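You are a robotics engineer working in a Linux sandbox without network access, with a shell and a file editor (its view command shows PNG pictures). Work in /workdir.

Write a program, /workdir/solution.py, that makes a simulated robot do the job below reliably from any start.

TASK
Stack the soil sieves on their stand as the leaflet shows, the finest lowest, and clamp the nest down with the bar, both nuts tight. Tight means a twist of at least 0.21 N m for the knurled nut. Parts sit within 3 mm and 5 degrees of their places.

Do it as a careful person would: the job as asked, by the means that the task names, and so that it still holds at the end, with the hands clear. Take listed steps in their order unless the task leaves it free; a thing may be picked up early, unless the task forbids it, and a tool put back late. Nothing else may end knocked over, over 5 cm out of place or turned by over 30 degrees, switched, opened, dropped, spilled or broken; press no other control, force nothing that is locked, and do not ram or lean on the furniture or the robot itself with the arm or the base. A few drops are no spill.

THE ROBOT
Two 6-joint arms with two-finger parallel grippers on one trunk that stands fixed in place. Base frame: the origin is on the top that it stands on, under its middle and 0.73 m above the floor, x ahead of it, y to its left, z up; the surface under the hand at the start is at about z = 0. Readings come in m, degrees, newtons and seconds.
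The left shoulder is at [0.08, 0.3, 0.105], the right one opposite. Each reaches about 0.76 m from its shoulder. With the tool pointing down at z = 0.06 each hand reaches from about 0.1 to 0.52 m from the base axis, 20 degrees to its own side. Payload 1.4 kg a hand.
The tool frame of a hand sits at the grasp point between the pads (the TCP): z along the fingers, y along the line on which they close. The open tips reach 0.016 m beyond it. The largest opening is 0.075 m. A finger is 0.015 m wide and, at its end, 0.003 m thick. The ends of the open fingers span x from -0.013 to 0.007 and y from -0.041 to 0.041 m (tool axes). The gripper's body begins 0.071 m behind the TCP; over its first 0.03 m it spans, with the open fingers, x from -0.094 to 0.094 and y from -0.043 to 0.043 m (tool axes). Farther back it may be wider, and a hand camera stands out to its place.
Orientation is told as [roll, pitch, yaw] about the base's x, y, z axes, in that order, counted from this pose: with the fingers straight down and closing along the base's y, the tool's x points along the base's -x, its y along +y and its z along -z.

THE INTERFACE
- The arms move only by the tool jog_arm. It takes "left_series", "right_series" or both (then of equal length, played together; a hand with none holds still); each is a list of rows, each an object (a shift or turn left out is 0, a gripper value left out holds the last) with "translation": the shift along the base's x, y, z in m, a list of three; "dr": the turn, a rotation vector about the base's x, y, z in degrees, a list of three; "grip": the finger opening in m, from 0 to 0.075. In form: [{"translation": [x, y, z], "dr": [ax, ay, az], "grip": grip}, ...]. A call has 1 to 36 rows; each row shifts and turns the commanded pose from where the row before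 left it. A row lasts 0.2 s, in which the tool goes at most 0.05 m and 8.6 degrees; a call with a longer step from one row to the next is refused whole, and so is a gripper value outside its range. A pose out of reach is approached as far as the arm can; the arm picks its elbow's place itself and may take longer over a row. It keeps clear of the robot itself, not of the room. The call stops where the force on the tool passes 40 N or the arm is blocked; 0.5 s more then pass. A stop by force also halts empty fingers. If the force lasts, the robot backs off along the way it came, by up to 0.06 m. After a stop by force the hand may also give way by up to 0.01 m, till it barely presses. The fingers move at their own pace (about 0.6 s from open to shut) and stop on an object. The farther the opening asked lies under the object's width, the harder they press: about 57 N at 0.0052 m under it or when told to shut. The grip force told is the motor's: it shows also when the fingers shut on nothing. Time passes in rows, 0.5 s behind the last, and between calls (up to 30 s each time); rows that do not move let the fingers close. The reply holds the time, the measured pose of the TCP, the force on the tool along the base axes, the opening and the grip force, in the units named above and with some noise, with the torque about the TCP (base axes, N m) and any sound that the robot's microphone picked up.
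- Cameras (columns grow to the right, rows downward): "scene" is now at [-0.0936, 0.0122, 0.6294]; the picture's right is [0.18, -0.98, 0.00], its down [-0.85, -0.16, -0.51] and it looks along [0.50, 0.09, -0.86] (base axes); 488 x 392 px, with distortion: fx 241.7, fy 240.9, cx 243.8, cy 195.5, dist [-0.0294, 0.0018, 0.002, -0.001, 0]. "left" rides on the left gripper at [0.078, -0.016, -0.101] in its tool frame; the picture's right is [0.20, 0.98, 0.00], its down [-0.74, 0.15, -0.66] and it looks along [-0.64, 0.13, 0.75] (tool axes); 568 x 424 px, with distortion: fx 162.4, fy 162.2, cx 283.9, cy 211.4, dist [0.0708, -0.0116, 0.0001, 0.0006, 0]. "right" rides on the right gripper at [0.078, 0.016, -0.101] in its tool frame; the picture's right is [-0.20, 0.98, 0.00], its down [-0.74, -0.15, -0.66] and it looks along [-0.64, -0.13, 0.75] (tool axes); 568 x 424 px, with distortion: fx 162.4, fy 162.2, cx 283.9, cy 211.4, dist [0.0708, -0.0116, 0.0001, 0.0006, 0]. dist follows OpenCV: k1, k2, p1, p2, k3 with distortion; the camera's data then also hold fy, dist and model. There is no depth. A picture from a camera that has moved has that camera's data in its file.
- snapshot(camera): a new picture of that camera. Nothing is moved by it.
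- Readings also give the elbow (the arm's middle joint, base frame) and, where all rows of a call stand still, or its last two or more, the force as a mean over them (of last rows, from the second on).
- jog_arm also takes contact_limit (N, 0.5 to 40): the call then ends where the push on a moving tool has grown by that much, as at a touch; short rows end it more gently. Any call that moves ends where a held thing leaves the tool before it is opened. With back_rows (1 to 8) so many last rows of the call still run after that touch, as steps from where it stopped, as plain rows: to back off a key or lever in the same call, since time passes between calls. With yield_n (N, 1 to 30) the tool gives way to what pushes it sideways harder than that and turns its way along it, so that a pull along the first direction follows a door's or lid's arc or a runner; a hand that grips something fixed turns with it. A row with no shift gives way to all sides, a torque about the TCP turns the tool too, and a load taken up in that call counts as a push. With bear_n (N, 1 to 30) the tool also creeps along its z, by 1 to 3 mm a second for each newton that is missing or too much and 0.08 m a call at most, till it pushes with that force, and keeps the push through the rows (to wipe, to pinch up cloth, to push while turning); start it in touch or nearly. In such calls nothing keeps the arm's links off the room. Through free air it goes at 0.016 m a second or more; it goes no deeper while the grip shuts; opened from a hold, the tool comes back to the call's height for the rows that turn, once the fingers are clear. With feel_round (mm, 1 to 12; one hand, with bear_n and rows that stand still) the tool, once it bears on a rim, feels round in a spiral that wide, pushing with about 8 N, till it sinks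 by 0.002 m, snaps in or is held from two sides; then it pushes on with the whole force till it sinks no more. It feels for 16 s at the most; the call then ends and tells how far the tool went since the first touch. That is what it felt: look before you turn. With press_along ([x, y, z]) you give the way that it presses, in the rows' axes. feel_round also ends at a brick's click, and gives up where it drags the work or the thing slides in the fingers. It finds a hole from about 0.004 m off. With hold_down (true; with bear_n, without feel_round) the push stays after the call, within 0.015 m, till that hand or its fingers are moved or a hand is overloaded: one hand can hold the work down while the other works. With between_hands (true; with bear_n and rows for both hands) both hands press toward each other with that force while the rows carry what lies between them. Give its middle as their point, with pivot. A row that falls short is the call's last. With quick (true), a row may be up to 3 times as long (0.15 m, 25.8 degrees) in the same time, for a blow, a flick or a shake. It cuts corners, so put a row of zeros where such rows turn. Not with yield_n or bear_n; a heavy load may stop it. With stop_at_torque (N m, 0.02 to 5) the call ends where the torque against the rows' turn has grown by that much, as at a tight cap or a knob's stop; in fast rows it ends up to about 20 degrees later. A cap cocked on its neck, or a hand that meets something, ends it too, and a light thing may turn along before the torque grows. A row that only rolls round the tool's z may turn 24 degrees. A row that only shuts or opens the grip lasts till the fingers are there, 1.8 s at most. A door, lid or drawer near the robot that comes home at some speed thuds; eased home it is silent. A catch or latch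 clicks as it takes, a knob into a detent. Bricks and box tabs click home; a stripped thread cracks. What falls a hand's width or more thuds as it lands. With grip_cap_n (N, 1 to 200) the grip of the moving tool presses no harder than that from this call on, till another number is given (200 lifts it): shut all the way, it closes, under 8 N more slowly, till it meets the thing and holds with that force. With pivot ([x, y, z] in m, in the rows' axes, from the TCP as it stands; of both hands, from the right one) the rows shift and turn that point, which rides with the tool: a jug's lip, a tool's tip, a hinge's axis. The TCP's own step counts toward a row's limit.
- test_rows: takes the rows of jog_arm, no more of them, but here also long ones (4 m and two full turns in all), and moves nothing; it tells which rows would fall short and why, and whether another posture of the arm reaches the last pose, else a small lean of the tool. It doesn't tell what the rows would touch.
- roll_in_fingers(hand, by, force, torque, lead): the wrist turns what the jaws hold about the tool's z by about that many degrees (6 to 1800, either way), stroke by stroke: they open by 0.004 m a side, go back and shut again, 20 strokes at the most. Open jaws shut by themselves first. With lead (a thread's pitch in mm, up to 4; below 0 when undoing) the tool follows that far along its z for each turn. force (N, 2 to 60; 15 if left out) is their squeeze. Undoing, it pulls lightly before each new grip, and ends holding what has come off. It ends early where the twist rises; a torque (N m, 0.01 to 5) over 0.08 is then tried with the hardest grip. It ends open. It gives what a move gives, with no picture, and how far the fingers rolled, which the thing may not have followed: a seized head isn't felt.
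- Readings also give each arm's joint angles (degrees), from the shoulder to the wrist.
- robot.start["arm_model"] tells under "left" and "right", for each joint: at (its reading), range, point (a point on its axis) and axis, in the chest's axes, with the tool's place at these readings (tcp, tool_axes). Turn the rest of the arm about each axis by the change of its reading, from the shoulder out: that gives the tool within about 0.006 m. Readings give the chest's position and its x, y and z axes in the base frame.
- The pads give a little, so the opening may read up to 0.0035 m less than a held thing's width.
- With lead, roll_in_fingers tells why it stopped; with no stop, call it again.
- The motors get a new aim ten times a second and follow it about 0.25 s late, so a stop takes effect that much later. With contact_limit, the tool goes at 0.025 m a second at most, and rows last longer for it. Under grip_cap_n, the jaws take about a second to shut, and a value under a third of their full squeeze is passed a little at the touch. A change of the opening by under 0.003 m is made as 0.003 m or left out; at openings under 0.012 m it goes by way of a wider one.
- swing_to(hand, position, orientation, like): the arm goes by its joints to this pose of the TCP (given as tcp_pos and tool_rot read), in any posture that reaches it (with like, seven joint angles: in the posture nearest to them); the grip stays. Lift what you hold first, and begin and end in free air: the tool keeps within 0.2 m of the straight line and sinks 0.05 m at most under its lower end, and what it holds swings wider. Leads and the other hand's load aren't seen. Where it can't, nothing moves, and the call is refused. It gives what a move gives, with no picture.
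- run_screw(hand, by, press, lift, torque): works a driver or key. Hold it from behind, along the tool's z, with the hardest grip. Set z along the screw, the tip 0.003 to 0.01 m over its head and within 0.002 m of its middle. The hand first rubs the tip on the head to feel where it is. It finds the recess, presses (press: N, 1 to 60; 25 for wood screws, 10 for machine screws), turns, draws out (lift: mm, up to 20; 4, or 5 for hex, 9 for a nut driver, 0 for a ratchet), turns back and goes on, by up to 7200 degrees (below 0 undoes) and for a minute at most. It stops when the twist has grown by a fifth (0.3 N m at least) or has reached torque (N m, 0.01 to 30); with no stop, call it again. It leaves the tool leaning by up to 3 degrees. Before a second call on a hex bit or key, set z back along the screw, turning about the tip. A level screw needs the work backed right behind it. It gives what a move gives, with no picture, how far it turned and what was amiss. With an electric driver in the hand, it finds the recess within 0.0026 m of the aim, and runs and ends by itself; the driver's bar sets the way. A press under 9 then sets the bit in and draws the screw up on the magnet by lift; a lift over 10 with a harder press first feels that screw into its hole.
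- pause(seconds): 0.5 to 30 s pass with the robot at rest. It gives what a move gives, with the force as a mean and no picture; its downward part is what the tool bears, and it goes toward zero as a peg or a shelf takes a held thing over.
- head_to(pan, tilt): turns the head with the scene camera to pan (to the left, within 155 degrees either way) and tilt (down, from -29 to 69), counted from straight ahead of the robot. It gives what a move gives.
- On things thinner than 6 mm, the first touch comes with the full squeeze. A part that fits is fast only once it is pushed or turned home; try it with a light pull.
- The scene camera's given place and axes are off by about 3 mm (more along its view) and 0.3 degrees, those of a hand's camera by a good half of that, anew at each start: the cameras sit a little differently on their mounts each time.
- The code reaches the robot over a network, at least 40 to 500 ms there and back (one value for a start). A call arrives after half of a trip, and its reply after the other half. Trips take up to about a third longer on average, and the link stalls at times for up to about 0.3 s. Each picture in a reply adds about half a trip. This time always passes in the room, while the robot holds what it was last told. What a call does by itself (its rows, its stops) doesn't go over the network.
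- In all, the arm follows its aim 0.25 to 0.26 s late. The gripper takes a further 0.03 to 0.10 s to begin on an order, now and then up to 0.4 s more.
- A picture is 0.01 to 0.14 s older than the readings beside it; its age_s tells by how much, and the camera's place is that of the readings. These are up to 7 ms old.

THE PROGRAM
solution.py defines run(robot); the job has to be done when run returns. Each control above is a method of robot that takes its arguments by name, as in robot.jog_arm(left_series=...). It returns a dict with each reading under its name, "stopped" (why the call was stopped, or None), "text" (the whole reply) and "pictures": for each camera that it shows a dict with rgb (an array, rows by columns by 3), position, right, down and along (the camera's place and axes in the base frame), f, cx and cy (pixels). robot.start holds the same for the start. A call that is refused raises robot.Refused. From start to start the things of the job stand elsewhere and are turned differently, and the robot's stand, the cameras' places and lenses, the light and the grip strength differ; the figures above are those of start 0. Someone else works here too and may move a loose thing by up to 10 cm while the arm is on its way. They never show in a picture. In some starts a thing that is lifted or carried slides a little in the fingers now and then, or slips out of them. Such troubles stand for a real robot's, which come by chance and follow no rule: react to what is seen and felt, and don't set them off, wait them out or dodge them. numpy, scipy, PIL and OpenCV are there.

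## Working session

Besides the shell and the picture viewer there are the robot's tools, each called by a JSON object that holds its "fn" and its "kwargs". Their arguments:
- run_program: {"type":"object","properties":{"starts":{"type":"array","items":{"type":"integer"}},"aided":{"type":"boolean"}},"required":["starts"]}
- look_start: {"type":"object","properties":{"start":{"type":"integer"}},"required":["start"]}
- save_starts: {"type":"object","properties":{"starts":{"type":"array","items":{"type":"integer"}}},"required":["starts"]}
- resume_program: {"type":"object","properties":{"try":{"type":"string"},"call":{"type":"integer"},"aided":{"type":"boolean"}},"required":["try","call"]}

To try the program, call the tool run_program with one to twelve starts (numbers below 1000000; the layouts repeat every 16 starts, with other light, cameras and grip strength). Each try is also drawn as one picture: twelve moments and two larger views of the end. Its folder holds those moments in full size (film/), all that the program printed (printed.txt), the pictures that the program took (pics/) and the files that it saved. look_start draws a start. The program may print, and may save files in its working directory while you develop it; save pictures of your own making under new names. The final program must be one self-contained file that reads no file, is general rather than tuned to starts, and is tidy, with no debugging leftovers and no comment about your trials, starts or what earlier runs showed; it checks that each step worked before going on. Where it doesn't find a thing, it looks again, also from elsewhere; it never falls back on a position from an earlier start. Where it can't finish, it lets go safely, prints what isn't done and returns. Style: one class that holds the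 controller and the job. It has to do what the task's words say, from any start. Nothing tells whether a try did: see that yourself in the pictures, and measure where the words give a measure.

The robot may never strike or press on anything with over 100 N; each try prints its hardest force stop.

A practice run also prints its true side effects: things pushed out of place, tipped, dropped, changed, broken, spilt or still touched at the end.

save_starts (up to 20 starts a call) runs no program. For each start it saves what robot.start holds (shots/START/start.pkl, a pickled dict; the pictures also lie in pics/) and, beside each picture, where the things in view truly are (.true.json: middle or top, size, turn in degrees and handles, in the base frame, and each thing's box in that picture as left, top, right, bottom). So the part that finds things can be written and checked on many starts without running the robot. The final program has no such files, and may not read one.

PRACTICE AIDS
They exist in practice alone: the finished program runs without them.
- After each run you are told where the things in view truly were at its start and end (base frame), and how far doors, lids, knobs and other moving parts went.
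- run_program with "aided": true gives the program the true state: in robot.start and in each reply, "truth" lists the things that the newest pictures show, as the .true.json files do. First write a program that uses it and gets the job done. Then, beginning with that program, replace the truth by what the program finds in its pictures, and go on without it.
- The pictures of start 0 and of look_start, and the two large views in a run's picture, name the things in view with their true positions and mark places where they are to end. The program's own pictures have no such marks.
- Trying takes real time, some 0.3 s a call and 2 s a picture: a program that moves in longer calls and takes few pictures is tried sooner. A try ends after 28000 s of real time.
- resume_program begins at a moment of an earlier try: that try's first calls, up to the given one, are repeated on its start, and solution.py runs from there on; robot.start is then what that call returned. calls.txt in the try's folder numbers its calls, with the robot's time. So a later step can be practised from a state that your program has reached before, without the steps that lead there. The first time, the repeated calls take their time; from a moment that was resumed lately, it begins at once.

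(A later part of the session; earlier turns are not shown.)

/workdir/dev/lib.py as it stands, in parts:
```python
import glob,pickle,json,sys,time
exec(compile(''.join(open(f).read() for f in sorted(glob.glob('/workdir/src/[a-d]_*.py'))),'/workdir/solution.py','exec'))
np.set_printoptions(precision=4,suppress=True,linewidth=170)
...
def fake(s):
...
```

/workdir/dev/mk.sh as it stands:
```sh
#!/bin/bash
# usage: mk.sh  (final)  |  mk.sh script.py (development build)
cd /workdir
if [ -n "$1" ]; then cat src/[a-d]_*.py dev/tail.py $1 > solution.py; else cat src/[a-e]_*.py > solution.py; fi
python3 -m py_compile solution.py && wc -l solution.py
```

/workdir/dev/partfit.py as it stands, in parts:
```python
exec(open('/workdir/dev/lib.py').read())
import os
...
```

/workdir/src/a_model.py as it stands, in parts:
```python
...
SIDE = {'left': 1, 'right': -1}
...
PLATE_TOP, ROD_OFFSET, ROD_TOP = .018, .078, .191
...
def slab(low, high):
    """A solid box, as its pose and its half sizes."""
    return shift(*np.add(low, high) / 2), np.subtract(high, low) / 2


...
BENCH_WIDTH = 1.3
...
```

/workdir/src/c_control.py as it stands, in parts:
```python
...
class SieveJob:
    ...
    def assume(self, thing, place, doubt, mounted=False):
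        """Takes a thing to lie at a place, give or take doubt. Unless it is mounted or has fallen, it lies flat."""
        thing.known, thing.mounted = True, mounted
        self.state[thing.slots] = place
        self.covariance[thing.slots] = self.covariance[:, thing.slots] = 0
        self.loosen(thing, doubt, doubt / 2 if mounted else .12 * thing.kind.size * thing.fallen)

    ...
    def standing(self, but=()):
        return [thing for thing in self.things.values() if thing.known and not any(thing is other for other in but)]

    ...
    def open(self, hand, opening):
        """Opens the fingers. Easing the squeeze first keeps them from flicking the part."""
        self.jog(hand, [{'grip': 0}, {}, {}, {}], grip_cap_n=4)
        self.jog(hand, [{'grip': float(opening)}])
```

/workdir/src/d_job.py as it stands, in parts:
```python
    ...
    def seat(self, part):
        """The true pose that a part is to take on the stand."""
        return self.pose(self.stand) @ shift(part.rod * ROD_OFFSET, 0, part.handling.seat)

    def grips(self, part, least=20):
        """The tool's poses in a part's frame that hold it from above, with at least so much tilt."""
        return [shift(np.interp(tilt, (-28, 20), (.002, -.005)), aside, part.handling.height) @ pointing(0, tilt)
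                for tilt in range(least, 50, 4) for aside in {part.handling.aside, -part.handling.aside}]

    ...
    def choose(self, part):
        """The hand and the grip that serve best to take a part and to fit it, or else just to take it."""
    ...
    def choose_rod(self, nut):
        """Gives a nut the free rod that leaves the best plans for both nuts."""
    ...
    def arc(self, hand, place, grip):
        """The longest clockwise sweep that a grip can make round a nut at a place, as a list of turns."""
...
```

```bash
cd /workdir; sed -n 271,520p src/c_control.py
```

```text
        """Joint angles in free air from which the hand's camera sees a point, as unlike some others as can be."""
        outward = np.degrees(np.arctan2(*(target - SHOULDER[hand][:3, 3])[1::-1]))
        azimuth, tilt, roll = self.random.uniform((-55, 0, -35), (55, 55, 35), (400, 3)).T
        cameras = pointing(outward + azimuth, tilt) @ turn(Z, roll) @ self.mount(hand)
        askew = self.random.uniform(-.4, .4, (400, 3)) * (1, 1, 0) + (0, 0, 1)
        cameras[:, :3, 3] = target - span * np.einsum('nij,nj->ni', cameras[:, :3, :3], askew)
        q = self.posture(hand, cameras @ inv(self.mount(hand)))
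        q = q[self.leeway(hand, q) > 5]
        room = self.clearance(hand, q)
        if not len(q) or room.max() < .025:
            return None
        novelty = np.min([norm(q - other, axis=1) for other in unlike] + [np.full(len(q), 70)], 0)
        return q[np.argmax(np.minimum(room, .06) * 2000 + novelty)]

    def look_at(self, hand, target, span, unlike=()):
        """A picture of a point from the hand's camera, or None if the hand can't get to where it sees it."""
        q = self.viewpoint(hand, np.array(target, float), span, unlike)
        if q is None:
            return None
        try:
            self.travel(hand, q)
        except RuntimeError as error:
            print(f'Could not take a look: {error}.')
            return None
        return self.look(hand)

    def find(self, thing):
        """Searches for a thing: close by at the likely places that the scene camera shows, on its seat, all over
        the table with the hands' cameras, and at last on the stand's plate and on top of the nest."""
        self.lose(thing)
        for pan in (0, 35, -35):
            self.park_both()
            self.turn_head(pan)
            places = self.candidates(self.look('scene'), thing, np.zeros(2), 2, [thing.kind.upright])
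            if any(self.inspect(thing, *place[:2], .08) for _, place in places[:3]):
                return
            if pan == 0 and thing.fallen and self.find_on_stand(thing):
                return
        for side, (x, y) in product((-1, 1), ((.45, .05), (.2, .1), (.55, .3), (.35, .35), (.45, .55), (.2, .5))):
            if self.inspect(thing, x, y * side, .25) and self.inspect(thing, *self.state[thing.slots[:2]], .08):
                return
        for level in [PLATE_TOP, LID_TOP, BAR_TOP] * 3 * (thing.fallen and thing in self.nuts):
            self.lose(thing)
            thing.level = level
            if self.inspect(thing, *self.state[self.stand.slots[:2]], .11):
                return
        self.lose(thing)
        raise RuntimeError(f'the {thing.name} is not to be found')

    def inspect(self, thing, x, y, reach):
        """Looks for a thing round a point of the table with the nearer hand that can."""
        self.state[thing.slots[:2]] = x, y
        for hand in sorted(SIDE, key=lambda hand: -y * SIDE[hand]):
            self.park(OTHER[hand])
            view = self.look_at(hand, (x, y, thing.level), .12 + .8 * reach + thing.kind.size)
            if view:
                return self.seek(view, thing, reach)
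        return False

    def find_on_stand(self, part):
        """Looks whether a part has fallen onto its seat."""
        for hand in SIDE:
            self.park(OTHER[hand])
            view = self.look_at(hand, self.seat(part)[:3, 3], .2)
            if view:
                self.sight(view, self.stand)
                self.assume(part, (part.rod * ROD_OFFSET, 0, part.handling.seat + .004, 0, 0, 0), .012, True)
                if self.sight(view, part):
                    return True
                self.lose(part)
        return False

    def turn_head(self, pan):
        if norm(np.subtract(self.now['head pan, tilt'], (pan, 56))) > 1:
            self.now = self.robot.head_to(pan=pan, tilt=56)

    def watch(self, view):
        """Finds how the held part lies in the fingers, and tells whether it is there, or None if the picture
        can't tell. Once it has been seen there, it can only slide and swing between the pads."""
        load, to_camera = self.loads[view.camera], inv(self.mount(view.camera))
        axes = np.kron(np.eye(2), to_camera[:3, :3])
        axes[:3, 3:] = np.cross(to_camera[:3, :3].T, load.pose[:3, 3] - to_camera[:3, 3]).T
        across, skew = (.0001, .002) if load.seen else (.0012, .02)
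        fits = []
        for slide, swing in ((.001, .02), (.004, .12), (.012, .3)):
            slip = axes @ np.diag(np.square([slide, across, slide, skew, swing, skew])) @ axes.T
            if found := fit(view, load.thing.kind.faces, load.pose, slip, self.bodies(view, [load.thing])):
                fits.append(found)
                if found.score > .55 and found.surprise < 6:
                    break
        if not fits:
            return None
        found = max(fits, key=lambda found: found.score - .01 * found.surprise)
        if found.score < .47 or found.surprise > 16:
            return False
        if found.surprise > 1 or found is not fits[0] or not load.seen:
            load.pose, load.seen = found.pose, True
        return True

    # ---------------------------------------------------------------------------------------- moving

    def leeway(self, hand, q):
        return np.minimum(leeway(self.as_read(hand, q)), leeway(q) + 2)

    def solids(self, touching=()):
        """What stands in the way. Of things that may be touched, only the stand's rods count."""
        solids = []
        for thing in self.standing():
            first = 2 * any(thing is other for other in touching)
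            solids += [(self.pose(thing) @ pose, size) for pose, size in thing.kind.solids[first:]]
        return solids + FIXTURES + self.walls + ([] if touching else [TABLE_TOP])

    def clearance(self, hand, q, opening=None, touching=()):
        """The room around the arm and its load at each of the joint angles q. If the fingers are to be touching
        some things, they may come up to these and to the table; the load is left out and the other arm parked."""
        fingers, body = hand_spheres(hand, self.opening(hand) if opening is None else opening)
        if self.loads[hand] and not touching:
            fingers = np.vstack([fingers, placed_spheres(self.hold(hand), cover(self.loads[hand].thing.kind.solids))])
        (upper, _, _, tool), other = links(self.shoulder(hand), q), OTHER[hand]
        to_itself = distance(placed_spheres(inv(upper) @ tool, np.vstack([fingers, body])), [UPPER_ARM])
        body = np.concatenate([placed_spheres(tool, body), arm_spheres(self.shoulder(hand), q)[..., 3:, :]], -2)
        theirs = PARKED if touching else self.joints(other)
        knots = [*arm_spheres(self.shoulder(other), theirs)[::2, :3],
                 *carry(self.tool(other, theirs), [(0, 0, -.04), (0, 0, -.13)])]
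        other_arm = [(shift(*centre), np.array([.09, .09])) for centre in knots]
        return np.min([to_itself, distance(body, self.solids() + other_arm),
                       distance(placed_spheres(tool, fingers), self.solids(touching) + other_arm)], 0)

    def route(self, hand, goal, opening):
        """A short and roomy path of joint angles to the goal, over waypoints whose legs are checked as needed.
        A load is carried level, and low so that it would not fall far."""
        def strain(q, room):
            tipped = lean(self.tool(hand, q) @ self.hold(hand)) if self.loads[hand] else 0
            height = self.tool(hand, q)[:, 2, 3] - .08
            awkward = np.where(height < 0, height / .02, height / .04 * bool(self.loads[hand]))
            return 1 + (np.maximum(.03 - room, 0) / .008) ** 2 + awkward ** 2 + (tipped / 12) ** 2

        def shortest(nodes, neighbours):
            lengths = norm((nodes[:, None] - nodes) * (7, 7, 5, 3, 3, 2), axis=2) / 1000
            near = lengths.argsort().argsort() <= neighbours
            strains = strain(nodes, self.clearance(hand, nodes, opening))
            costs, checked = np.where(near | near.T, lengths * np.sqrt(np.outer(strains, strains)) + .02, np.inf), set()
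            while len(checked) < 1000:
                total, previous = dijkstra(costs, indices=0, return_predecessors=True)
                if np.isinf(total[-1]):
                    break
                path = [len(nodes) - 1]
                while path[0]:
                    path.insert(0, previous[path[0]])
                legs = set(zip(path, path[1:])) - checked
                if not legs:
                    return nodes[path]
                for i, j in legs:
                    q = np.linspace(nodes[i], nodes[j], int(lengths[i, j] / .012) + 3)
                    room = self.clearance(hand, q, opening)
                    costs[i, j] = lengths[i, j] * strain(q, room).mean() + .02 if room.min() > least else np.inf
                checked |= legs
            raise RuntimeError(f'there is no free way for the {hand} hand')

        start = self.joints(hand)
        ends = np.array([start, goal])
        least = min(.005, self.clearance(hand, ends, opening).min() - .002)
        bearing, out, up = np.array(list(product(np.radians(range(0, 360, 30)), (.06, .13), (-.1, .005, .05)))).T
        escapes = np.vstack([shift(out * np.cos(bearing), out * np.sin(bearing), up), shift(z=[.02, .05, .1])])
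        mixed = self.tool(hand, start + self.random.random((400, 1)) * (goal - start))
        mixed = shift(*self.random.uniform((-.17, -.15, 0), (.1, .15, .2), (400, 3)).T) @ mixed
        mixed[:100, 2, 3] = .08
        nodes = self.posture(hand, np.vstack([mixed, *(escapes @ end for end in self.tool(hand, ends))]))
        nodes = nodes[self.leeway(hand, nodes) > 2]
        nodes = nodes[self.clearance(hand, nodes, opening) > .008]
        return shortest(shortest(np.vstack([start, nodes, goal]), 30), len(nodes))

    def jog(self, hand, rows, **options):
        """Plays rows, and tells why they were stopped, if they were."""
        for first in range(0, len(rows), 36):
            self.now = self.robot.jog_arm(**{f'{hand}_series': rows[first:first + 36]}, **options)
            why = self.now['stopped'] or next((text for key, text in self.now.items() if 'out of reach' in key), None)
            if why:
                self.aims[hand] = self.reading(hand)
                return why
        return None

    def follow(self, hand, path, grip=None, **options):
        """Leads the tool through a path of true joint angles. Half of what the soft joints left undone of the
        last move is made up for; the rest is friction, which comes and goes."""
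        if np.isnan(path).any():
            raise RuntimeError(f'the way is out of the {hand} arm\'s reach')
        start = between(self.reading(hand), self.aims[hand], 2)[1]
        poses, rows = [start, *forward(SHOULDER[hand], self.as_read(hand, path))], []
        for step in map(gap, poses[1:], poses):
            count = int(max(norm(step[:3]) / .048, np.degrees(norm(step[3:])) / 8.4)) + 1
            rows += [{'translation': (step[:3] / count).tolist(), 'dr': np.degrees(step[3:] / count).tolist()}] * count
        if grip is not None:
            rows[0]['grip'] = grip
        self.aims[hand] = poses[-1]
        return self.jog(hand, rows + [{}], **options)

    def travel(self, hand, goal, grip=None):
        """Goes to the true joint angles of the goal, round whatever is in the way."""
        corners = self.route(hand, goal, max(grip or 0, self.opening(hand)))
        fine = np.vstack([np.linspace(a, b, 61)[1:] for a, b in zip(corners, corners[1:])])
        poses = self.tool(hand, np.vstack([corners[0], fine]))
        steps = np.array([gap(b, a) for a, b in zip(poses, poses[1:])])
        pace = np.clip(.012 + .4 * self.clearance(hand, fine), .012, .035)
        clock = np.cumsum(np.maximum(norm(steps[:, :3], axis=1), np.degrees(norm(steps[:, 3:], axis=1)) / 200) / pace)
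        ticks = np.linspace(0, clock[-1], int(clock[-1]) + 2)[1:]
        if why := self.follow(hand, np.array([np.interp(ticks, clock, angles) for angles in fine.T]).T, grip):
            raise RuntimeError(f'the {hand} arm was stopped: {why}')

    def park(self, hand):
        if abs(self.joints(hand) - PARKED).max() > 12:
            self.travel(hand, PARKED)

    def park_both(self):
        for hand in SIDE:
            self.park(hand)

    def move(self, hand, goal, pace=.008, **options):
        """Takes the tool straight to a true pose, and tells why it was stopped, if it was."""
        step = gap(goal, self.tool(hand))
        count = int(max(norm(step[:3]) / pace, np.degrees(norm(step[3:])) / 5)) + 1
        path = self.posture(hand, between(self.tool(hand), goal, count)[1:])
        if self.leeway(hand, path).min() < -2:
            raise RuntimeError(f'the place is out of the {hand} arm\'s reach')
        return self.follow(hand, path, **options)

    def reach(self, hand, goal, within):
        """Moves to a true pose, again if it takes that to get there."""
        for _ in range(3):
            miss = gap(goal, self.tool(hand))
            if max(norm(miss[:3]), .06 * norm(miss[3:])) > within and (why := self.move(hand, goal)):
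                raise RuntimeError(f'the {hand} arm was stopped: {why}')

    def rise(self, hand, height, **options):
        """Lifts the tool out of touch. Where the arm can't go so high, the tool leans more or rises less."""
        for share, tilt in product((1, .75, .5, .25), (0, 5, 10)):
            goal = shift(z=share * height) @ self.tool(hand) @ turn(Y, -tilt)
            if self.leeway(hand, self.posture(hand, goal)) > 0:
                return self.move(hand, goal, **options)
        return None

    def close(self, hand):
        self.jog(hand, [{'grip': 0}], grip_cap_n=200)

    def open(self, hand, opening):
        """Opens the fingers. Easing the squeeze first keeps them from flicking the part."""
        self.jog(hand, [{'grip': 0}, {}, {}, {}], grip_cap_n=4)
        self.jog(hand, [{'grip': float(opening)}])
```

```bash
cd /workdir; sed -n 1,240p src/d_job.py
```

```text
    # -------------------------------------------------------------------------------------- planning

    def seat(self, part):
        """The true pose that a part is to take on the stand."""
        return self.pose(self.stand) @ shift(part.rod * ROD_OFFSET, 0, part.handling.seat)

    def grips(self, part, least=20):
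        """The tool's poses in a part's frame that hold it from above, with at least so much tilt."""
        return [shift(np.interp(tilt, (-28, 20), (.002, -.005)), aside, part.handling.height) @ pointing(0, tilt)
                for tilt in range(least, 50, 4) for aside in {part.handling.aside, -part.handling.aside}]

    def stance(self, hand, part, place, grip, rise, touching):
        """The merit of the best way to turn a grip round a part at a place, and the tool's pose for that.
        The merit is below zero if there is no way."""
        tools = place @ turn(Z, np.array([0, 180]) if part.name == 'bar' else np.arange(0, 360, 6)) @ grip
        if part.name != 'bar' and 8 < lean(place) < 172:  # the fingers come straight down, so they must close level
            tools = tools[abs(tools[:, 2, 1]) < (.06 if part in self.nuts else .3)]
        low, high = self.posture(hand, tools), self.posture(hand, shift(z=rise) @ tools)
        free = np.minimum(self.leeway(hand, low), self.leeway(hand, high))
        if free.max() < 1:
            return -1, None
        tools, low, high, free = (values[free >= 1] for values in (tools, low, high, free))
        room = self.clearance(hand, np.array([low, high]), part.handling.opening, touching).min(0)
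        awkward = abs(low[:, 4:]).sum(1) / 1000 + np.maximum(75 - low[:, 2], 0) / 100 + abs(lean(grip) - 152) / 200
        merit = np.where(room > .002, 2 + np.minimum(free, 10) / 10 + np.minimum(room, .02) / .02 - awkward, -1)
        return merit.max(), tools[merit.argmax()]

    def stance_at(self, hand, part, place, grip):
        return self.stance(hand, part, place, grip, HOVER, [part])

    def stance_to_take(self, hand, part, grip):
        return self.stance_at(hand, part, self.pose(part), grip)

    def stance_to_fit(self, hand, part, grip):
        if not 10 < tilt_of(grip) < 55:
            return -1, None
        return self.stance(hand, part, self.seat(part), grip, part.handling.depth + .012, [self.stand, *self.nest()])

    def choose(self, part):
        """The hand and the grip that serve best to take a part and to fit it, or else just to take it."""
        plans, toppled = [], part in self.nuts and lean(self.pose(part)) > 60
        for hand, grip in product(SIDE, ALL_ROUND_A_NUT if toppled else self.grips(part, -28 if part.fallen else 20)):
            take = self.stance_to_take(hand, part, grip)[0]
            if take > 0 and toppled:
                plans.append((take / 3 - norm(righting(grip, True), 1) / 10, hand, grip))
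            elif take > 0:
                plans.append((max(min(take, self.stance_to_fit(hand, part, grip)[0]), take / 100), hand, grip))
        return max(plans, key=lambda plan: plan[0], default=(-1, None, None))

    def choose_rod(self, nut):
        """Gives a nut the free rod that leaves the best plans for both nuts."""
        other, = (each for each in self.nuts if each is not nut)
        if other.mounted:
            nut.rod = -other.rod
            return
        merits = {}
        for rod in (-1, 1):
            nut.rod, other.rod = rod, -rod
            merits[rod] = sum(self.choose(each)[0] for each in self.nuts if each.known)
        nut.rod = max(merits, key=merits.get)

    def arc(self, hand, place, grip):
        """The longest clockwise sweep that a grip can make round a nut at a place, as a list of turns."""
        turns = np.arange(0, -720, -7.5)
        low, high = (self.posture(hand, place @ shift(z=rise) @ turn(Z, turns) @ grip) for rise in (-.007, .016))
        good = np.minimum(self.leeway(hand, low), self.leeway(hand, high)) > 2
        if good.any():
            good[good] = self.clearance(hand, low[good], HANDLING['nut'].opening, [self.stand, *self.nest()]) > .006
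        return max(np.split(turns, np.flatnonzero(~good)), key=len)[1:22]

    # --------------------------------------------------------------------------------------- the job

    def survey(self):
        """Finds the things, takes the side walls to stand close beside them, and learns each arm's errors from
        a few looks at the stand."""
        self.park_both()
        for pan in (0, 30, -30):
            if unknown := [thing for thing in self.things.values() if not thing.known]:
                self.turn_head(pan)
                view = self.look('scene')
                for thing in unknown:
                    self.seek(view, thing, 2)
        right = min([-.3] + [self.state[thing.slots[1]] for thing in self.standing()]) - .16
        self.walls = [slab((-1, -2, 0), (1, right, 1)), slab((-1, right + BENCH_WIDTH, 0), (1, 2, 1))]
        if not self.stand.known:
            self.find(self.stand)
        for hand in SIDE:
            visited, sightings = [], 0
            for span in (.36, .3, .26, .24, .24, .3, .26, .24):
                view = sightings < 5 and self.look_at(hand, self.pose(self.stand)[:3, 3] + (0, 0, .05), span, visited)
                if view:
                    visited.append(view.q)
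                    if self.sight(view, self.stand):
                        sightings += 1
                        self.review(view, .4, [self.stand])
            self.park(hand)
        for part in self.stack + self.nuts:
            if not part.known:
                self.find(part)
        self.surveyed = True

    def approach(self, hand, part, tool):
        """Brings the open fingers down round a part, and sees on the way that it is still there."""
        grasp = inv(self.pose(part)) @ tool
        self.travel(hand, self.posture(hand, shift(z=HOVER) @ tool), part.handling.opening)
        for rise in (HOVER, .027, 0):
            goal = shift(z=rise) @ self.pose(part) @ grasp
            if rise:
                self.reach(hand, goal, .002)
            else:
                self.move(hand, goal, .003, contact_limit=20)
            view = self.look(hand)
            if part.mounted:
                self.check_stand(view)
            if not (self.confirm if rise == HOVER else self.sight)(view, part):
                part.fallen |= part.mounted
                if part.mounted or not self.seek(view, part, .14):
                    self.lose(part)
                raise RuntimeError(f'the {part.name} was not where it had been')
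            if rise == HOVER:
                self.review(view, .25, [part])
        goal = self.pose(part) @ grasp
        if gap(self.tool(hand), goal)[2] < .008:
            self.reach(hand, goal, .0015)
        if gap(self.tool(hand), goal)[2] > .004:
            raise RuntimeError(f'the fingers met something over the {part.name}')

    def take(self, hand, part, grip):
        """Picks a part up and makes sure that it hangs in the fingers."""
        self.approach(hand, part, self.stance_to_take(hand, part, grip)[1])
        pose = inv(self.tool(hand) @ self.mount(hand)) @ self.pose(part)
        self.close(hand)
        if not self.gripping(hand) or abs(self.opening(hand) - part.handling.width) > .002:
            self.open(hand, part.handling.opening)
            raise RuntimeError(f'the fingers did not close cleanly on the {part.name}')
        self.loads[hand] = Rec(thing=part, pose=pose, seen=False, mishaps=0)
        self.lose(part)
        self.rise(hand, HOVER)
        self.check_load(self.look(hand))

    def check_load(self, view):
        """Makes sure that the held part has not left the fingers, and tells whether the picture shows it."""
        seen = self.gripping(view.camera) and self.watch(view)
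        if seen is False:
            raise RuntimeError(f'the {self.loads[view.camera].thing.name} is not seen in the fingers')
        return seen

    def let_go(self, hand, opening, height):
        """Opens the fingers, rises, and looks at what they have left."""
        self.open(hand, opening)
        self.loads[hand] = None
        self.rise(hand, height)
        return self.look(hand)

    def release(self, hand):
        """Lets go of the held part on its seat, and makes sure that it sits there."""
        part = self.loads[hand].thing
        there = inv(self.pose(self.stand)) @ self.tool(hand) @ self.hold(hand)
        self.assume(part, (*there[:2, 3], part.handling.seat, 0, 0, 0), .002, True)
        view = self.let_go(hand, part.handling.opening, .027)
        self.sight(view, self.stand)
        if not self.sight(view, part):
            self.lose(part)
            part.fallen = True
            raise RuntimeError(f'the {part.name} did not stay where it was put')
        if not self.accept(part):
            raise RuntimeError(f'the {part.name} does not sit right')

    def accept(self, part):
        """Counts a mounted part as seated if it has been seen to sit flat in its place."""
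        x, y, z = self.state[part.slots[:3]]
        off = inv(self.seat(part)) @ self.pose(part)
        part.seated = norm(off[:2, 3]) < .0028 and abs(off[2, 3]) < .002 and lean(off) < (8 if part.rod else 2.5)
        if part.seated:
            part.fallen = False
            self.assume(part, (x, y, z if part.rod else part.handling.seat, 0, 0, 0), .0003, True)
            self.covariance[part.slots[2], part.slots[2]] += .001 ** 2 * bool(part.rod)
        return part.seated

    def observe(self, hand):
        """Looks at the held part and at the stand with what is on it; tells whether the part shows."""
        view = self.look(hand)
        seen = self.check_load(view)
        self.check_stand(view)
        return seen

    def lower(self, hand, place, rise, pace=.002, **options):
        """Brings the held part to some height over a place on the stand, and measures its gap to that place."""
        part = self.loads[hand].thing
        self.move(hand, shift(z=rise) @ self.seat(part) @ place @ inv(self.hold(hand)), pace, **options)
        self.observe(hand)
        return gap(self.tool(hand) @ self.hold(hand), self.seat(part) @ place)

    def hover(self, hand, part, place):
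        """Brings the held part over its seat, and tells whether it shows there."""
        above = shift(z=part.handling.depth + .012) @ self.seat(part) @ place
        self.travel(hand, self.posture(hand, above @ inv(self.hold(hand))))
        return self.observe(hand)

    def enter(self, hand, part, place):
        """Lines the held part up on the way down and dips it into its seat; again if it does not go in."""
        depth = part.handling.depth
        for _ in range(4):
            for above in (.008, .004, .003, .002):
                miss = self.lower(hand, place, depth + above)
                if above < .005 and norm(miss[:2]) + ROD_OFFSET * abs(miss[5]) * (part.name == 'bar') < .0013:
                    break
            if norm(miss[:2]) < .0025 and self.lower(hand, place, depth - .004, .001)[2] < depth - .002:
                return
        raise RuntimeError(f'the {part.name} does not go into its seat')

    def sink(self, hand, part, place):
        """Lowers the held part right down, in the middle of its play. Where it catches, small circles ease it."""
        for tolerance in (.0009, .001, .0012, .0015, .002):
            miss = self.lower(hand, place, .001, contact_limit=12)
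            if miss[2] > .003:
                angles = np.arange(25) * np.pi / 4
                coil = shift(.0025 * np.cos(angles), .0025 * np.sin(angles), np.linspace(.004, -.004, 25))
                self.follow(hand, self.posture(hand, coil @ self.tool(hand)))
            elif norm(miss[:2]) < tolerance:
                return
        raise RuntimeError(f'the {part.name} does not go right down')

    def fit_part(self, hand, part, tool):
        """Sets the held pan, sieve, lid or bar into its seat."""
        yaw = heading(inv(self.seat(part)) @ tool @ self.hold(hand))
        place = turn(Z, 180 * round(yaw / 180) if part.name == 'bar' else yaw)
        entry = place
        if part in self.stack[1:-1]:
            below = self.stack[self.stack.index(part) - 1]
            entry = shift(*self.state[below.slots[:2]]) @ place
        self.hover(hand, part, entry)
        self.enter(hand, part, entry)
        self.sink(hand, part, place)
        self.release(hand)

    def fit_nut(self, hand, nut, tool):
        """Sets the held nut on its rod, from a side on which it shows against what is behind, and starts its thread."""
        turns = self.arc(hand, self.seat(nut), inv(self.hold(hand)))
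```

```bash
cd /workdir; sed -n 241,470p src/d_job.py; cat src/e_run.py; cat dev/tail.py dev/s1.py dev/s6.py
```

```text
        if not len(turns):
            turns = [heading(inv(self.seat(nut)) @ tool @ self.hold(hand))]
        while not self.hover(hand, nut, turn(Z, turns[0])) and len(turns) > 6:
            turns = turns[4:]
        self.enter(hand, nut, turn(Z, turns[0]))
        stroke = self.seat(nut) @ turn(Z, turns) @ inv(self.hold(hand))
        self.follow(hand, self.posture(hand, stroke), stop_at_torque=TWIST)
        self.sight(self.look(hand), self.stand)
        self.release(hand)

    def free_spot(self, hand, part, held, settled):
        """A free place for a part that is held in one pose and will settle in another: if possible a place
        from where a hand can take it to its seat or, if it is a nut on its side, set it upright."""
        grip, others, body = inv(self.hold(hand)), self.solids([part]), cover(part.kind.solids)
        if lean(settled) > 60:
            plans = list(product(SIDE, UPENDING))
        else:
            plans = product(SIDE, self.grips(part))
            plans = sorted(plans, key=lambda plan: -self.stance_to_fit(plan[0], part, plan[1])[0])[:4]
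        best, tool = 0, None
        for x, y, yaw in self.random.uniform((.12, -.4, 0), (.5, .4, 360), (500, 3)):
            place = shift(x, y) @ turn(Z, yaw)
            if distance(placed_spheres(place @ held, body), others) > .02:
                merit, pose = self.stance_at(hand, part, place @ held, grip)
                if merit > best:
                    onward = max(self.stance_at(taker, part, place @ settled, regrip)[0] for taker, regrip in plans)
                    merit = max(min(merit, onward), merit / 100)
                best, tool = max((best, tool), (merit, pose), key=lambda pair: pair[0])
        if tool is None:
            raise RuntimeError(f'there is no room to lay the {part.name} down')
        return tool @ inv(grip)

    def lay_down(self, hand):
        """Puts the held part on the table, as nearly upright as the grip allows."""
        part, grip = self.loads[hand].thing, inv(self.hold(hand))
        rest, left = righting(grip, part in self.nuts)
        place = self.free_spot(hand, part, resting(part.kind, grip, rest + left), resting(part.kind, grip, rest))
        self.travel(hand, self.posture(hand, shift(z=HOVER) @ place @ grip))
        view = self.look(hand)
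        self.watch(view)
        self.review(view, .3)
        if distance(placed_spheres(place, cover(part.kind.solids)), self.solids([part])) < .01:
            raise RuntimeError(f'the spot for the {part.name} is taken')
        self.move(hand, place @ inv(self.hold(hand)), .003, contact_limit=20)
        part.fallen = bool(lean(place) > 1)
        self.leave(hand, part, place, part.handling.opening)

    def leave(self, hand, part, place, opening):
        """Lets go of a part at a place on the table, and looks how it has come to lie."""
        self.lose(part)
        self.state[part.slots[:2]] = place[:2, 3]
        if not self.seek(self.let_go(hand, opening, HOVER), part, .06):
            part.fallen = True

    def install(self, part):
        """Takes a part to its seat, by way of the table if no one grip will do."""
        for _ in range(5):
            hand = next((hand for hand, load in self.loads.items() if load), None)
            if hand is None:
                self.park_both()
                self.turn_head(0)
                self.review(self.look('scene'))
                if not part.known:
                    self.find(part)
                    self.park_both()
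                if part.mounted and self.accept(part):
                    return
                if part in self.nuts and not part.mounted:
                    self.choose_rod(part)
                _, hand, grip = self.choose(part)
                if hand is None:
                    self.pull_nearer(part)
                    continue
                self.take(hand, part, grip)
            merit, tool = self.stance_to_fit(hand, part, inv(self.hold(hand)))
            if merit > 0 and self.loads[hand].mishaps < 3:
                return (self.fit_nut if part in self.nuts else self.fit_part)(hand, part, tool)
            self.lay_down(hand)
        raise RuntimeError(f'no grip takes the {part.name} to its seat')

    def pinch_plan(self, part):
        """The hand and the tool's pose that best pinch a part in any way: a nut from any side, however it lies, and
        the bar anywhere along its length, askew if need be."""
        if part in self.nuts:
            place, ways = shift(*carry(self.pose(part), [(0, 0, .012)])[0, :2], part.level), [(0, 0)]
        else:
            place, ways = self.pose(part), product(np.linspace(-.08, .08, 5), range(-36, 37, 12))
        plans = []
        for hand, (along, skew), grip in product(SIDE, ways, self.grips(part)):
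            merit, tool = self.stance_at(hand, part, place, shift(along) @ turn(Z, skew) @ grip)
            if merit > 0:
                plans.append((merit - abs(skew) / 20 - 8 * abs(along), hand, tool))
        return plans and max(plans, key=lambda plan: plan[0])[1:]

    def pull_nearer(self, part):
        """Slides the bar or a nut over the table to where it can be gripped squarely."""
        plan = part not in self.stack[:-1] and self.pinch_plan(part)
        if not plan:
            self.lose(part)
            raise RuntimeError(f'the {part.name} is out of reach')
        hand, tool = plan
        self.approach(hand, part, tool)
        grip, start = inv(self.pose(part)) @ self.tool(hand), self.pose(part)
        others, body = self.solids([part]), cover(part.kind.solids)
        regrips = UPENDING if lean(start) > 60 else self.grips(part)[2::2]
        best, goal = 0, None
        for x, y, yaw in self.random.uniform((-.1, -.1, -50), (.1, .1, 50), (300, 3)):
            way = between(start, stepped(start, np.array([x, y, 0, 0, 0, np.radians(yaw)])), 8)
            room = distance(placed_spheres(way, body), others)
            if room.min() > min(room[0] - .002, .025) and self.leeway(hand, self.posture(hand, way @ grip)).min() > 0:
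                merit = max(self.stance_at(hand, part, way[-1], regrip)[0] for regrip in regrips)
                if merit > best and self.clearance(hand, self.posture(hand, way @ grip), .04, [part]).min() > 0:
                    best, goal = merit, way[-1]
        if goal is None:
            raise RuntimeError(f'there is no room to pull the {part.name} nearer')
        self.close(hand)
        self.move(hand, shift(z=.002) @ goal @ grip, .006)
        self.leave(hand, part, goal, .075)

    def screw(self, nut, floor):
        """Turns a nut clockwise, stroke by stroke, until its foot is down at floor or it is tight."""
        plans = [(hand, grip, self.arc(hand, self.seat(nut), grip)) for hand in SIDE for grip in self.grips(nut)]
        hand, grip, turns = max(plans, key=lambda plan: len(plan[2]) - abs(lean(plan[1]) - 152) / 8)
        if len(turns) < 4:
            raise RuntimeError(f'there is no room to turn the {nut.name}')
        self.park(OTHER[hand])
        self.approach(hand, nut, self.pose(nut) @ turn(Z, turns[len(turns) // 2]) @ grip)
        height = nut.slots[2]

        def turned():
            return turns[0] + (heading(inv(self.pose(nut)) @ self.tool(hand) @ inv(grip)) - turns[0] + 270) % 360 - 270

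        def sweep(end, pace, rises, **options):
            shares = np.linspace(0, 1, int(abs(end - turned()) / pace) + 2)[1:]
            rise = np.interp(shares, np.linspace(0, 1, len(rises)), rises)
            tools = self.pose(nut) @ shift(z=rise) @ turn(Z, turned() + shares * (end - turned())) @ grip
            return self.follow(hand, self.posture(hand, tools), **options)

        total, stops = 0, 0
        while stops < 2 and (left := (self.state[height] - floor) / PITCH * 360) > 30:
            sweep(turns[0], 8, [.007] * 6 + [0])  # raised, so that the open fingertips clear the bar
            self.reach(hand, self.pose(nut) @ turn(Z, turned()) @ grip, .005)
            view = self.look(hand)
            self.check_stand(view)
            if self.sight(view, nut) is False:
                nut.fallen = True
                self.lose(nut)
                raise RuntimeError(f'the {nut.name} is not seen on its rod')
            self.close(hand)
            if self.opening(hand) < .025 or total > 3600:
                raise RuntimeError(f'the {nut.name} does not run down')
            pace = 4 if self.state[height] < BAR_TOP + .001 else 8
            why = sweep(max(turns[-1], turns[0] - left), pace, [0, -.001], stop_at_torque=TWIST)
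            stroke = max(turns[0] - turned(), 10)
            self.state[height] -= PITCH * stroke / 360
            self.covariance[height, height] += .0002 ** 2
            self.open(hand, nut.handling.opening)
            total += stroke
            stops = (stops if stroke < 25 else 0) + 1 if why and 'torque' in why else 0
        self.rise(hand, .027)
        if self.state[height] > BAR_TOP + .002:
            raise RuntimeError(f'the {nut.name} sticks on its rod')
        if total > 45:
            for each in self.nuts:
                each.tight = False
        nut.down, nut.tight = True, stops == 2

    def recover(self):
        """After a mishap, finds out what the hands still hold and raises them into free air."""
        for hand in SIDE:
            if self.loads[hand] and not self.gripping(hand):
                self.loads[hand].thing.fallen, self.loads[hand] = True, None
            if not self.loads[hand] and self.gripping(hand):
                self.open(hand, min(self.opening(hand) + .022, .075))
            if self.clearance(hand, self.joints(hand)) < .01:
                stuck = self.rise(hand, .035, contact_limit=15)
                if stuck and self.loads[hand] and self.loads[hand].thing in self.nuts:
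                    self.release(hand)
            if self.loads[hand]:
                self.loads[hand].mishaps += 1
                self.watch(self.look(hand))
        self.review(self.look('scene'))

    def withdraw(self, hand):
        """Puts down what a hand still holds, if need be right where it is, and takes the hand out of the way."""
        with suppress(*self.mishaps):
            if self.loads[hand]:
                self.lay_down(hand)
        with suppress(*self.mishaps):
            if load := self.loads[hand]:
                drop = (self.tool(hand) @ self.hold(hand))[2, 3]
                self.jog(hand, [{'translation': [0, 0, -drop / 30]}] * 30, contact_limit=12)
                self.let_go(hand, load.thing.handling.opening, HOVER)
        with suppress(*self.mishaps):
            self.park(hand)

    def remaining(self):
        """The steps still to be done, in their order: what each is called, its method and its arguments."""
        steps = [('find the parts', self.survey)] * (not self.surveyed)
        steps += [(f'fit the {part.name}', self.install, part) for part in self.stack if not part.seated]
        for nut, floor in zip(self.nuts, (BAR_TOP + .0006, 0)):
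            steps += [(f'put on {nut.name}', self.install, nut)] * (not nut.seated)
            steps += [(f'run down {nut.name}', self.screw, nut, floor)] * (not nut.down)
        return steps + [(f'tighten {nut.name}', self.screw, nut, 0) for nut in self.nuts if not nut.tight]

    def work(self):
        """Does step after step, and tries again what goes wrong."""
        tries, mishap = Counter(), False
        while (steps := self.remaining()) and tries[steps[0][0]] < 10:
            title, method, *arguments = steps[0]
            tries[title] += 1
            try:
                if mishap:
                    mishap = False
                    self.recover()
                method(*arguments)
            except self.mishaps as error:
                print(f'Could not {title} yet: {error}.')
                mishap = True
        for hand in sorted(SIDE, key=lambda hand: not self.loads[hand]):
            self.withdraw(hand)
        print('Not done: ' + ', '.join(step[0] for step in steps) if steps else 'The nest is stacked and clamped.')


def run(robot):
    SieveJob(robot).work()

# ================= development wrapper
import sys,pickle,time,traceback
np.set_printoptions(precision=4,suppress=True,linewidth=170)
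class Proxy:
    def __init__(s,r): s.r=r;s.start=r.start;s.Refused=r.Refused;s.log=[('start',{},r.start)];s.truth={};s.n=0;s.note(r.start)
    def note(s,o):
        for t in o.get('truth',[]): s.truth.setdefault(t['name'],[]).append(t)
    def __getattr__(s,name):
        def f(**k):
            o=getattr(s.r,name)(**k);s.n+=1;s.log.append((name,k,o));s.note(o)
            if name!='snapshot':
                h='left' if 'left_series' in k or k.get('hand')=='left' else 'right'
                ex=[(a,b) for a,b in o.items() if 'of reach' in a or 'sound' in a or 'feel' in a]
                print('  #%d %s %s %d t%.1f'%(s.n,name[:4],h[0],len(k.get(h+'_series',[])),o['time_s']),o[h+'_tcp_pos'],'F',o[h+'_force'],'T',o[h+'_torque'],'w',o[h+'_gripper_width'],o[h+'_finger_force'],(o['stopped'] or '')[:70],ex or '',{a:b for a,b in k.items() if 'series' not in a} or '')
            return o
        return f
FITS=[]
_fit=fit
def fit(view,faces,guess,cov,others=()):
    f=_fit(view,faces,guess,cov,others);e=f and outline(view,faces,f.pose,others)
    FITS.append(dict(n=view.n,f=f and vars(f),guess=guess,px=e and e.pixels,cov=cov));return f
class Dev(SieveJob):
    def look(s,c):
        v=super().look(c);v.n=s.robot.n;s.robot.log[-1][2]['hidden']=np.packbits(v.hidden);s.robot.log[-1][2]['last']=s.now;return v
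    def tell(s,tag,v,name,r):
        F=FITS[-1];F['name']=tag+' '+name;f=F['f'];F['eye']=s.eye(v)
        print('  @%d %s %s %s %s'%(v.n,v.camera[0],tag,name,r),f and 'sc %.2f ev %d su %.1f d %s'%(f['score'],f['evidence'],f['surprise'],(gap(f['pose'],F['guess'])*([1e3]*3+[57.3]*3)).round(1)),end=' ')
    def sight(s,v,t):
        r=super().sight(v,t)
        if r is not None: s.tell('sight',v,t.name,r);print(s.state[t.slots].round(4).tolist()[:4+2*(t.fallen or t.mounted)])
        return r
    def seek(s,v,t,r):
        k=len(FITS);o=super().seek(v,t,r);print('  seek @%d'%v.n,t.name,o,['%.2f'%F['f']['score'] for F in FITS[k:] if F['f']]);return o
    def watch(s,v):
        k=len(FITS);r=super().watch(v);FITS[k:]=sorted(FITS[k:],key=lambda F:F['f']['score']-.01*F['f']['surprise'] if F['f'] else -9);s.tell('watch',v,s.loads[v.camera].thing.name,r);H=s.hold(v.camera);print((H[:3,3]*1e3).round(1),'lean %.1f'%lean(s.tool(v.camera)@H));return r
    def route(s,h,g,o):
        t=time.time();p=super().route(h,g,o);print('  route',h,len(p),'%.1fs'%(time.time()-t),'room %.3f'%min(s.clearance(h,np.linspace(a,b,30)).min() for a,b in zip(p,p[1:])));return p
    def choose(s,t):
        t0=time.time();r=super().choose(t);print('CHOOSE',t.name,t.rod,'%.2f'%r[0],r[1],r[1] and ('tilt %.0f'%(180-lean(r[2])),r[2][:3,3]),'%.1fs'%(time.time()-t0));return r
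    def lower(s,h,place,rise,*a,**k):
        m=super().lower(h,place,rise,*a,**k);print('   MISS at %.0f:'%(rise*1e3),(m*([1e3]*3+[57.3]*3)).round(1));return m
    def accept(s,part):
        off=inv(s.seat(part))@s.pose(part);print('   SEAT',part.name,(off[:3,3]*1e3).round(1),lean(off).round(1));return super().accept(part)
    def open(s,h,o):
        if not s.loads[h]: print('   STROKE',[s.state[n.slots[2]].round(4) for n in s.nuts if n.mounted],[(b['centre'],b['yaw']) for b in s.robot.truth.get('knurled nut',[])[-2:] if b['centre'][2]>.1])
        super().open(h,o)
    def close(s,h):
        for n in s.nuts:
            if n.mounted and norm((d:=(inv(s.pose(n))@s.tool(h))[:3,3])[:2])<.03: print('   CLOSE',n.name,(np.r_[d[:2]+.005*(lambda v:v/norm(v))((inv(s.pose(n))@s.tool(h))[:2,2]),d[2]-.0195]*1e3).round(1))
        super().close(h)
    def recover(s): s.mark('failed');s.robot.failed=True;super().recover()
    def remaining(s):
        r=super().remaining();t=r[0][0] if r else 'end'
        if t!=getattr(s.robot,'__dict__').get('title'): s.mark('next '+t);s.robot.title=t
        if r and r[0][0]==getattr(s,'until',0): raise KeyboardInterrupt
        return r
    def mark(s,tag):
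        if tag=='failed' and s.robot.truth: print('   ALL',[(t['name'][:6],t['centre'],t['tilt']) for t in s.robot.snapshot(camera='scene').get('truth',[]) if t['name'][:7] not in('soil ba','sieve l') or 'lid' in t['name']])
        d={k:v for k,v in vars(s).items() if k not in('robot','mishaps')};pickle.dump(d,open('ck_%d.pkl'%s.robot.n,'wb'));print('== MARK',tag,s.robot.n,'real %.0f'%(time.time()-T0),[(v[-1]['centre'],v[-1]['tilt']) for k,v in s.robot.truth.items() if tag.split()[-1] in k or 'stand' in k]);sys.stdout.flush()
    def load(s,path):
        vars(s).update(pickle.load(open(path,'rb')));s.robot.n=int(path.split('_')[-1][:-4]);s.mishaps=RuntimeError,ValueError,s.robot.Refused
        for l in s.loads.values():
            if l: l.mishaps=0
        for t in s.things.values(): t.kind=KINDS[t.name.split()[0]];t.handling=HANDLING.get(t.name.split()[0])
    def report(s):
        sd=np.sqrt(np.diag(s.covariance))
        for h in SIDE: x=s.state[SLOTS[h]];print(h,x[:6].round(1),x[12:18].round(1),(x[18:21]*1e3).round(1),'base',(x[24:]*1e3).round(1),'sd',sd[SLOTS[h]][:6].round(1),(sd[SLOTS[h]][18:21]*1e3).round(1))
        for t in s.things.values(): print(t.name,t.known,s.pose(t)[:3,3],'%.1f'%heading(s.pose(t)),sd[t.slots])
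def run(robot):
    global T0
    T0=time.time();out=sys.stdout;sys.stdout=open('out.txt','w');p=Proxy(robot)
    try:
        j=Dev.__new__(Dev);j.robot=p;j.until=None
        try: script(j,p)
        except KeyboardInterrupt: pass
        except Exception: print(traceback.format_exc());print(traceback.format_exc()[-600:],file=out)
        j.report()
    finally:
        pickle.dump(dict(log=p.log,fits=FITS,n0=p.n-len(p.log)+1),open('log.pkl','wb'));sys.stdout.close();sys.stdout=out;print('real %.0f s, %d calls'%(time.time()-T0,p.n))
def script(j,p):
    j.__init__(p);j.work()
def chaos(j,p,seed):
    rng=np.random.default_rng(seed);jog=j.jog;count=Counter()
    def wild(hand,rows,**k):
        load=j.loads[hand]
        if load and sys._getframe(2).f_code.co_name=='travel' and sys._getframe(3).f_code.co_name=='hover' and len(rows)>8:
          n=load.thing.name;most,rate=(3,1) if 'nut' in n else (1,.6) if n in('lid','bar') else (1,.2) if n in('blue','green') else (0,0)
          if count[n]<most and rng.random()<rate:
            count[n]+=1;i=int(rng.integers(0,len(rows)-3));w=j.opening(hand)
            print('DROP',n,'row',i,'of',len(rows))
            rows=[dict(r) for r in rows];rows[i]['grip']=min(w+.012,.075);rows=rows[:i+3];jog(hand,rows,**k);print('   dropped near',j.tool(hand)[:3,3])
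            jog(hand,[{'grip':0}]);j.aims[hand]=j.reading(hand);return 'the held thing left the tool'
        return jog(hand,rows,**k)
    j.jog=wild
    mark=j.mark
    def mk(tag):
        del j.jog,j.mark;mark(tag);j.jog=wild;j.mark=mk
    j.mark=mk
def script(j,p):
    j.__init__(p);chaos(j,p,int(abs(p.start['left_tcp_pos'][0]*1e4+p.start['right_tcp_pos'][2]*1e6)))
    j.until='run down nut 2';j.work()
```

```bash
cd /workdir; cat > dev/t.py <<'EOF'
import sys
src=open('/workdir/dev/lib.py').read()
if sys.argv[1]=='old': src=src.replace('/workdir/src/','/workdir/dev/src_ctx8/')
exec(src)
for s in range(16):
    j=fake(s)
    if sys.argv[1]=='new':
        right = min([-.3] + [j.state[t.slots[1]] for t in j.standing()]) - .16
        j.walls = [slab((-1, -2, 0), (1, right, 1)), slab((-1, right + BENCH_WIDTH, 0), (1, 2, 1))]
    out=[]
    for p in j.stack+j.nuts:
        if p in j.nuts: j.choose_rod(p)
        m,h,g=j.choose(p)
        out.append('%5.2f%s'%(m,(h or '-')[0]))
        j.assume(p,(p.rod*ROD_OFFSET,0,p.handling.seat,0,0,0),.0003,True);p.seated=True
    arcs=[max(len(j.arc(h,j.seat(n),g)) for h in SIDE for g in j.grips(n)) for n in j.nuts]
    print('%2d'%s,' '.join(out),arcs,flush=True)
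EOF
export OMP_NUM_THREADS=1; (python3 dev/t.py old > /tmp/old.txt 2>&1 &) ; python3 dev/t.py new > /tmp/new.txt 2>&1; sleep 5; paste -d'\n' /tmp/old.txt /tmp/new.txt
```

```text
 0  3.92r  3.97l  3.92r  4.00l  3.99l  3.93l  3.95l  3.61r  3.88r [18, 16]
 0  3.92r  3.97l  3.92r  4.00l  3.99l  3.84r  3.95l  3.61r  3.88r [18, 16]
 1  3.92r  3.97l  3.92r  3.96l  3.97r  4.00r  3.74l  3.95r  3.90r [17, 17]
 1  3.92r  3.97l  3.92r  3.96l  3.94r  3.96r  3.74l  3.95r  3.90r [17, 17]
 2  3.94r  3.93l  3.94r  3.98l  3.97l  4.00r  3.58l  3.92r  3.95r [16, 18]
 2  3.94r  3.93l  3.94r  3.98l  3.97l  4.00r  3.58l  3.92r  3.95r [16, 18]
 3  3.95r  3.91l  3.95r  3.96l  3.99l  4.00r  0.04l  3.95r  3.95r [17, 17]
 3  3.95r  3.91l  3.93r  3.96l  3.99l  4.00r  0.04l  3.95r  3.95r [17, 17]
 4  3.94r  3.94r  3.96r  3.96r  4.00r  4.00r  0.04l  3.95r  3.90r [16, 15]
 4  3.94r  3.94r  3.93r  3.96r  4.00r  4.00r  0.04l  3.95r  3.90r [16, 15]
 5  3.91r  3.97l  3.91r  4.00l  4.00l  3.97l  3.95l  3.94r  3.88r [17, 15]
 5  3.91r  3.95l  3.91r  4.00l  4.00l  3.95r  3.95l  3.94r  3.88r [17, 15]
 6  3.94r  3.95l  3.94r  3.96l  4.00r  3.96r  3.77l  3.95r  3.79r [18, 17]
 6  3.94r  3.93l  3.94r  3.96l  3.97r  3.96r  3.77l  3.95r  3.79r [18, 17]
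 7  3.94l  3.95l  3.95l  4.00l  4.00l  4.00l -1.00-  3.93l  2.99r [17, 16]
 7  3.94r  3.94l  3.94l  3.98l  4.00l  3.96l -1.00-  3.93l  2.99r [17, 16]
 8  3.91r  3.95l  3.91r  4.00l  3.98l  3.98r  3.54l  3.93r  3.95r [16, 18]
 8  3.91r  3.95l  3.91r  4.00l  3.98l  3.98r  3.54l  3.93r  3.95r [16, 18]
 9  3.97r  3.93l  3.97r  3.98l  3.96r  3.98r  3.59l  3.95r  3.78r [18, 10]
 9  3.97r  3.93l  3.97r  3.98l  3.96l  3.98r  3.59l  3.95r  3.78r [18, 10]
10  3.92r  3.98l  3.92r  4.00l  3.99r  4.00l  3.94l  3.95l  3.84r [18, 12]
10  3.92r  3.98l  3.92r  4.00l  3.96r  3.99l  3.94l  3.95l  3.84r [18, 12]
11  3.96r  3.94l  3.96r  4.00r  3.95r  4.00r  3.61l  3.95r  3.88r [18, 17]
11  3.96r  3.94l  3.96r  4.00r  3.93r  4.00r  3.61l  3.95r  3.88r [18, 17]
12  3.96r  3.94l  3.96r  3.99l  4.00l  3.98l  3.87l  3.92l  3.93r [15, 18]
12  3.96r  3.94l  3.96r  3.99l  4.00l  3.94l  3.87l  3.92l  3.93r [15, 18]
13  3.97r  3.95l  3.97r  3.99l  4.00r  3.97l  3.90l  3.95r  3.75r [18, 17]
13  3.97r  3.95l  3.96r  3.99l  4.00l  3.94l  3.90l  3.95r  3.75r [18, 17]
14  3.96r  3.94r  3.96r  4.00r  3.94r  4.00r  2.97l  3.91r  3.93r [17, 16]
14  3.96r  3.94r  3.96r  4.00r  3.91r  4.00r  2.97l  3.91r  3.15r [17, 16]
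15  3.95r  3.95r  3.95r  4.00r  3.96r  4.00r  2.67r  3.90r  3.95r [15, 17]
15  3.95r  3.95r  3.95r  4.00r  3.93r  3.98r  2.67r  3.90r  3.95r [15, 17]
```

```bash
cd /workdir; dev/mk.sh dev/s6.py
```

```text
1733 solution.py
```

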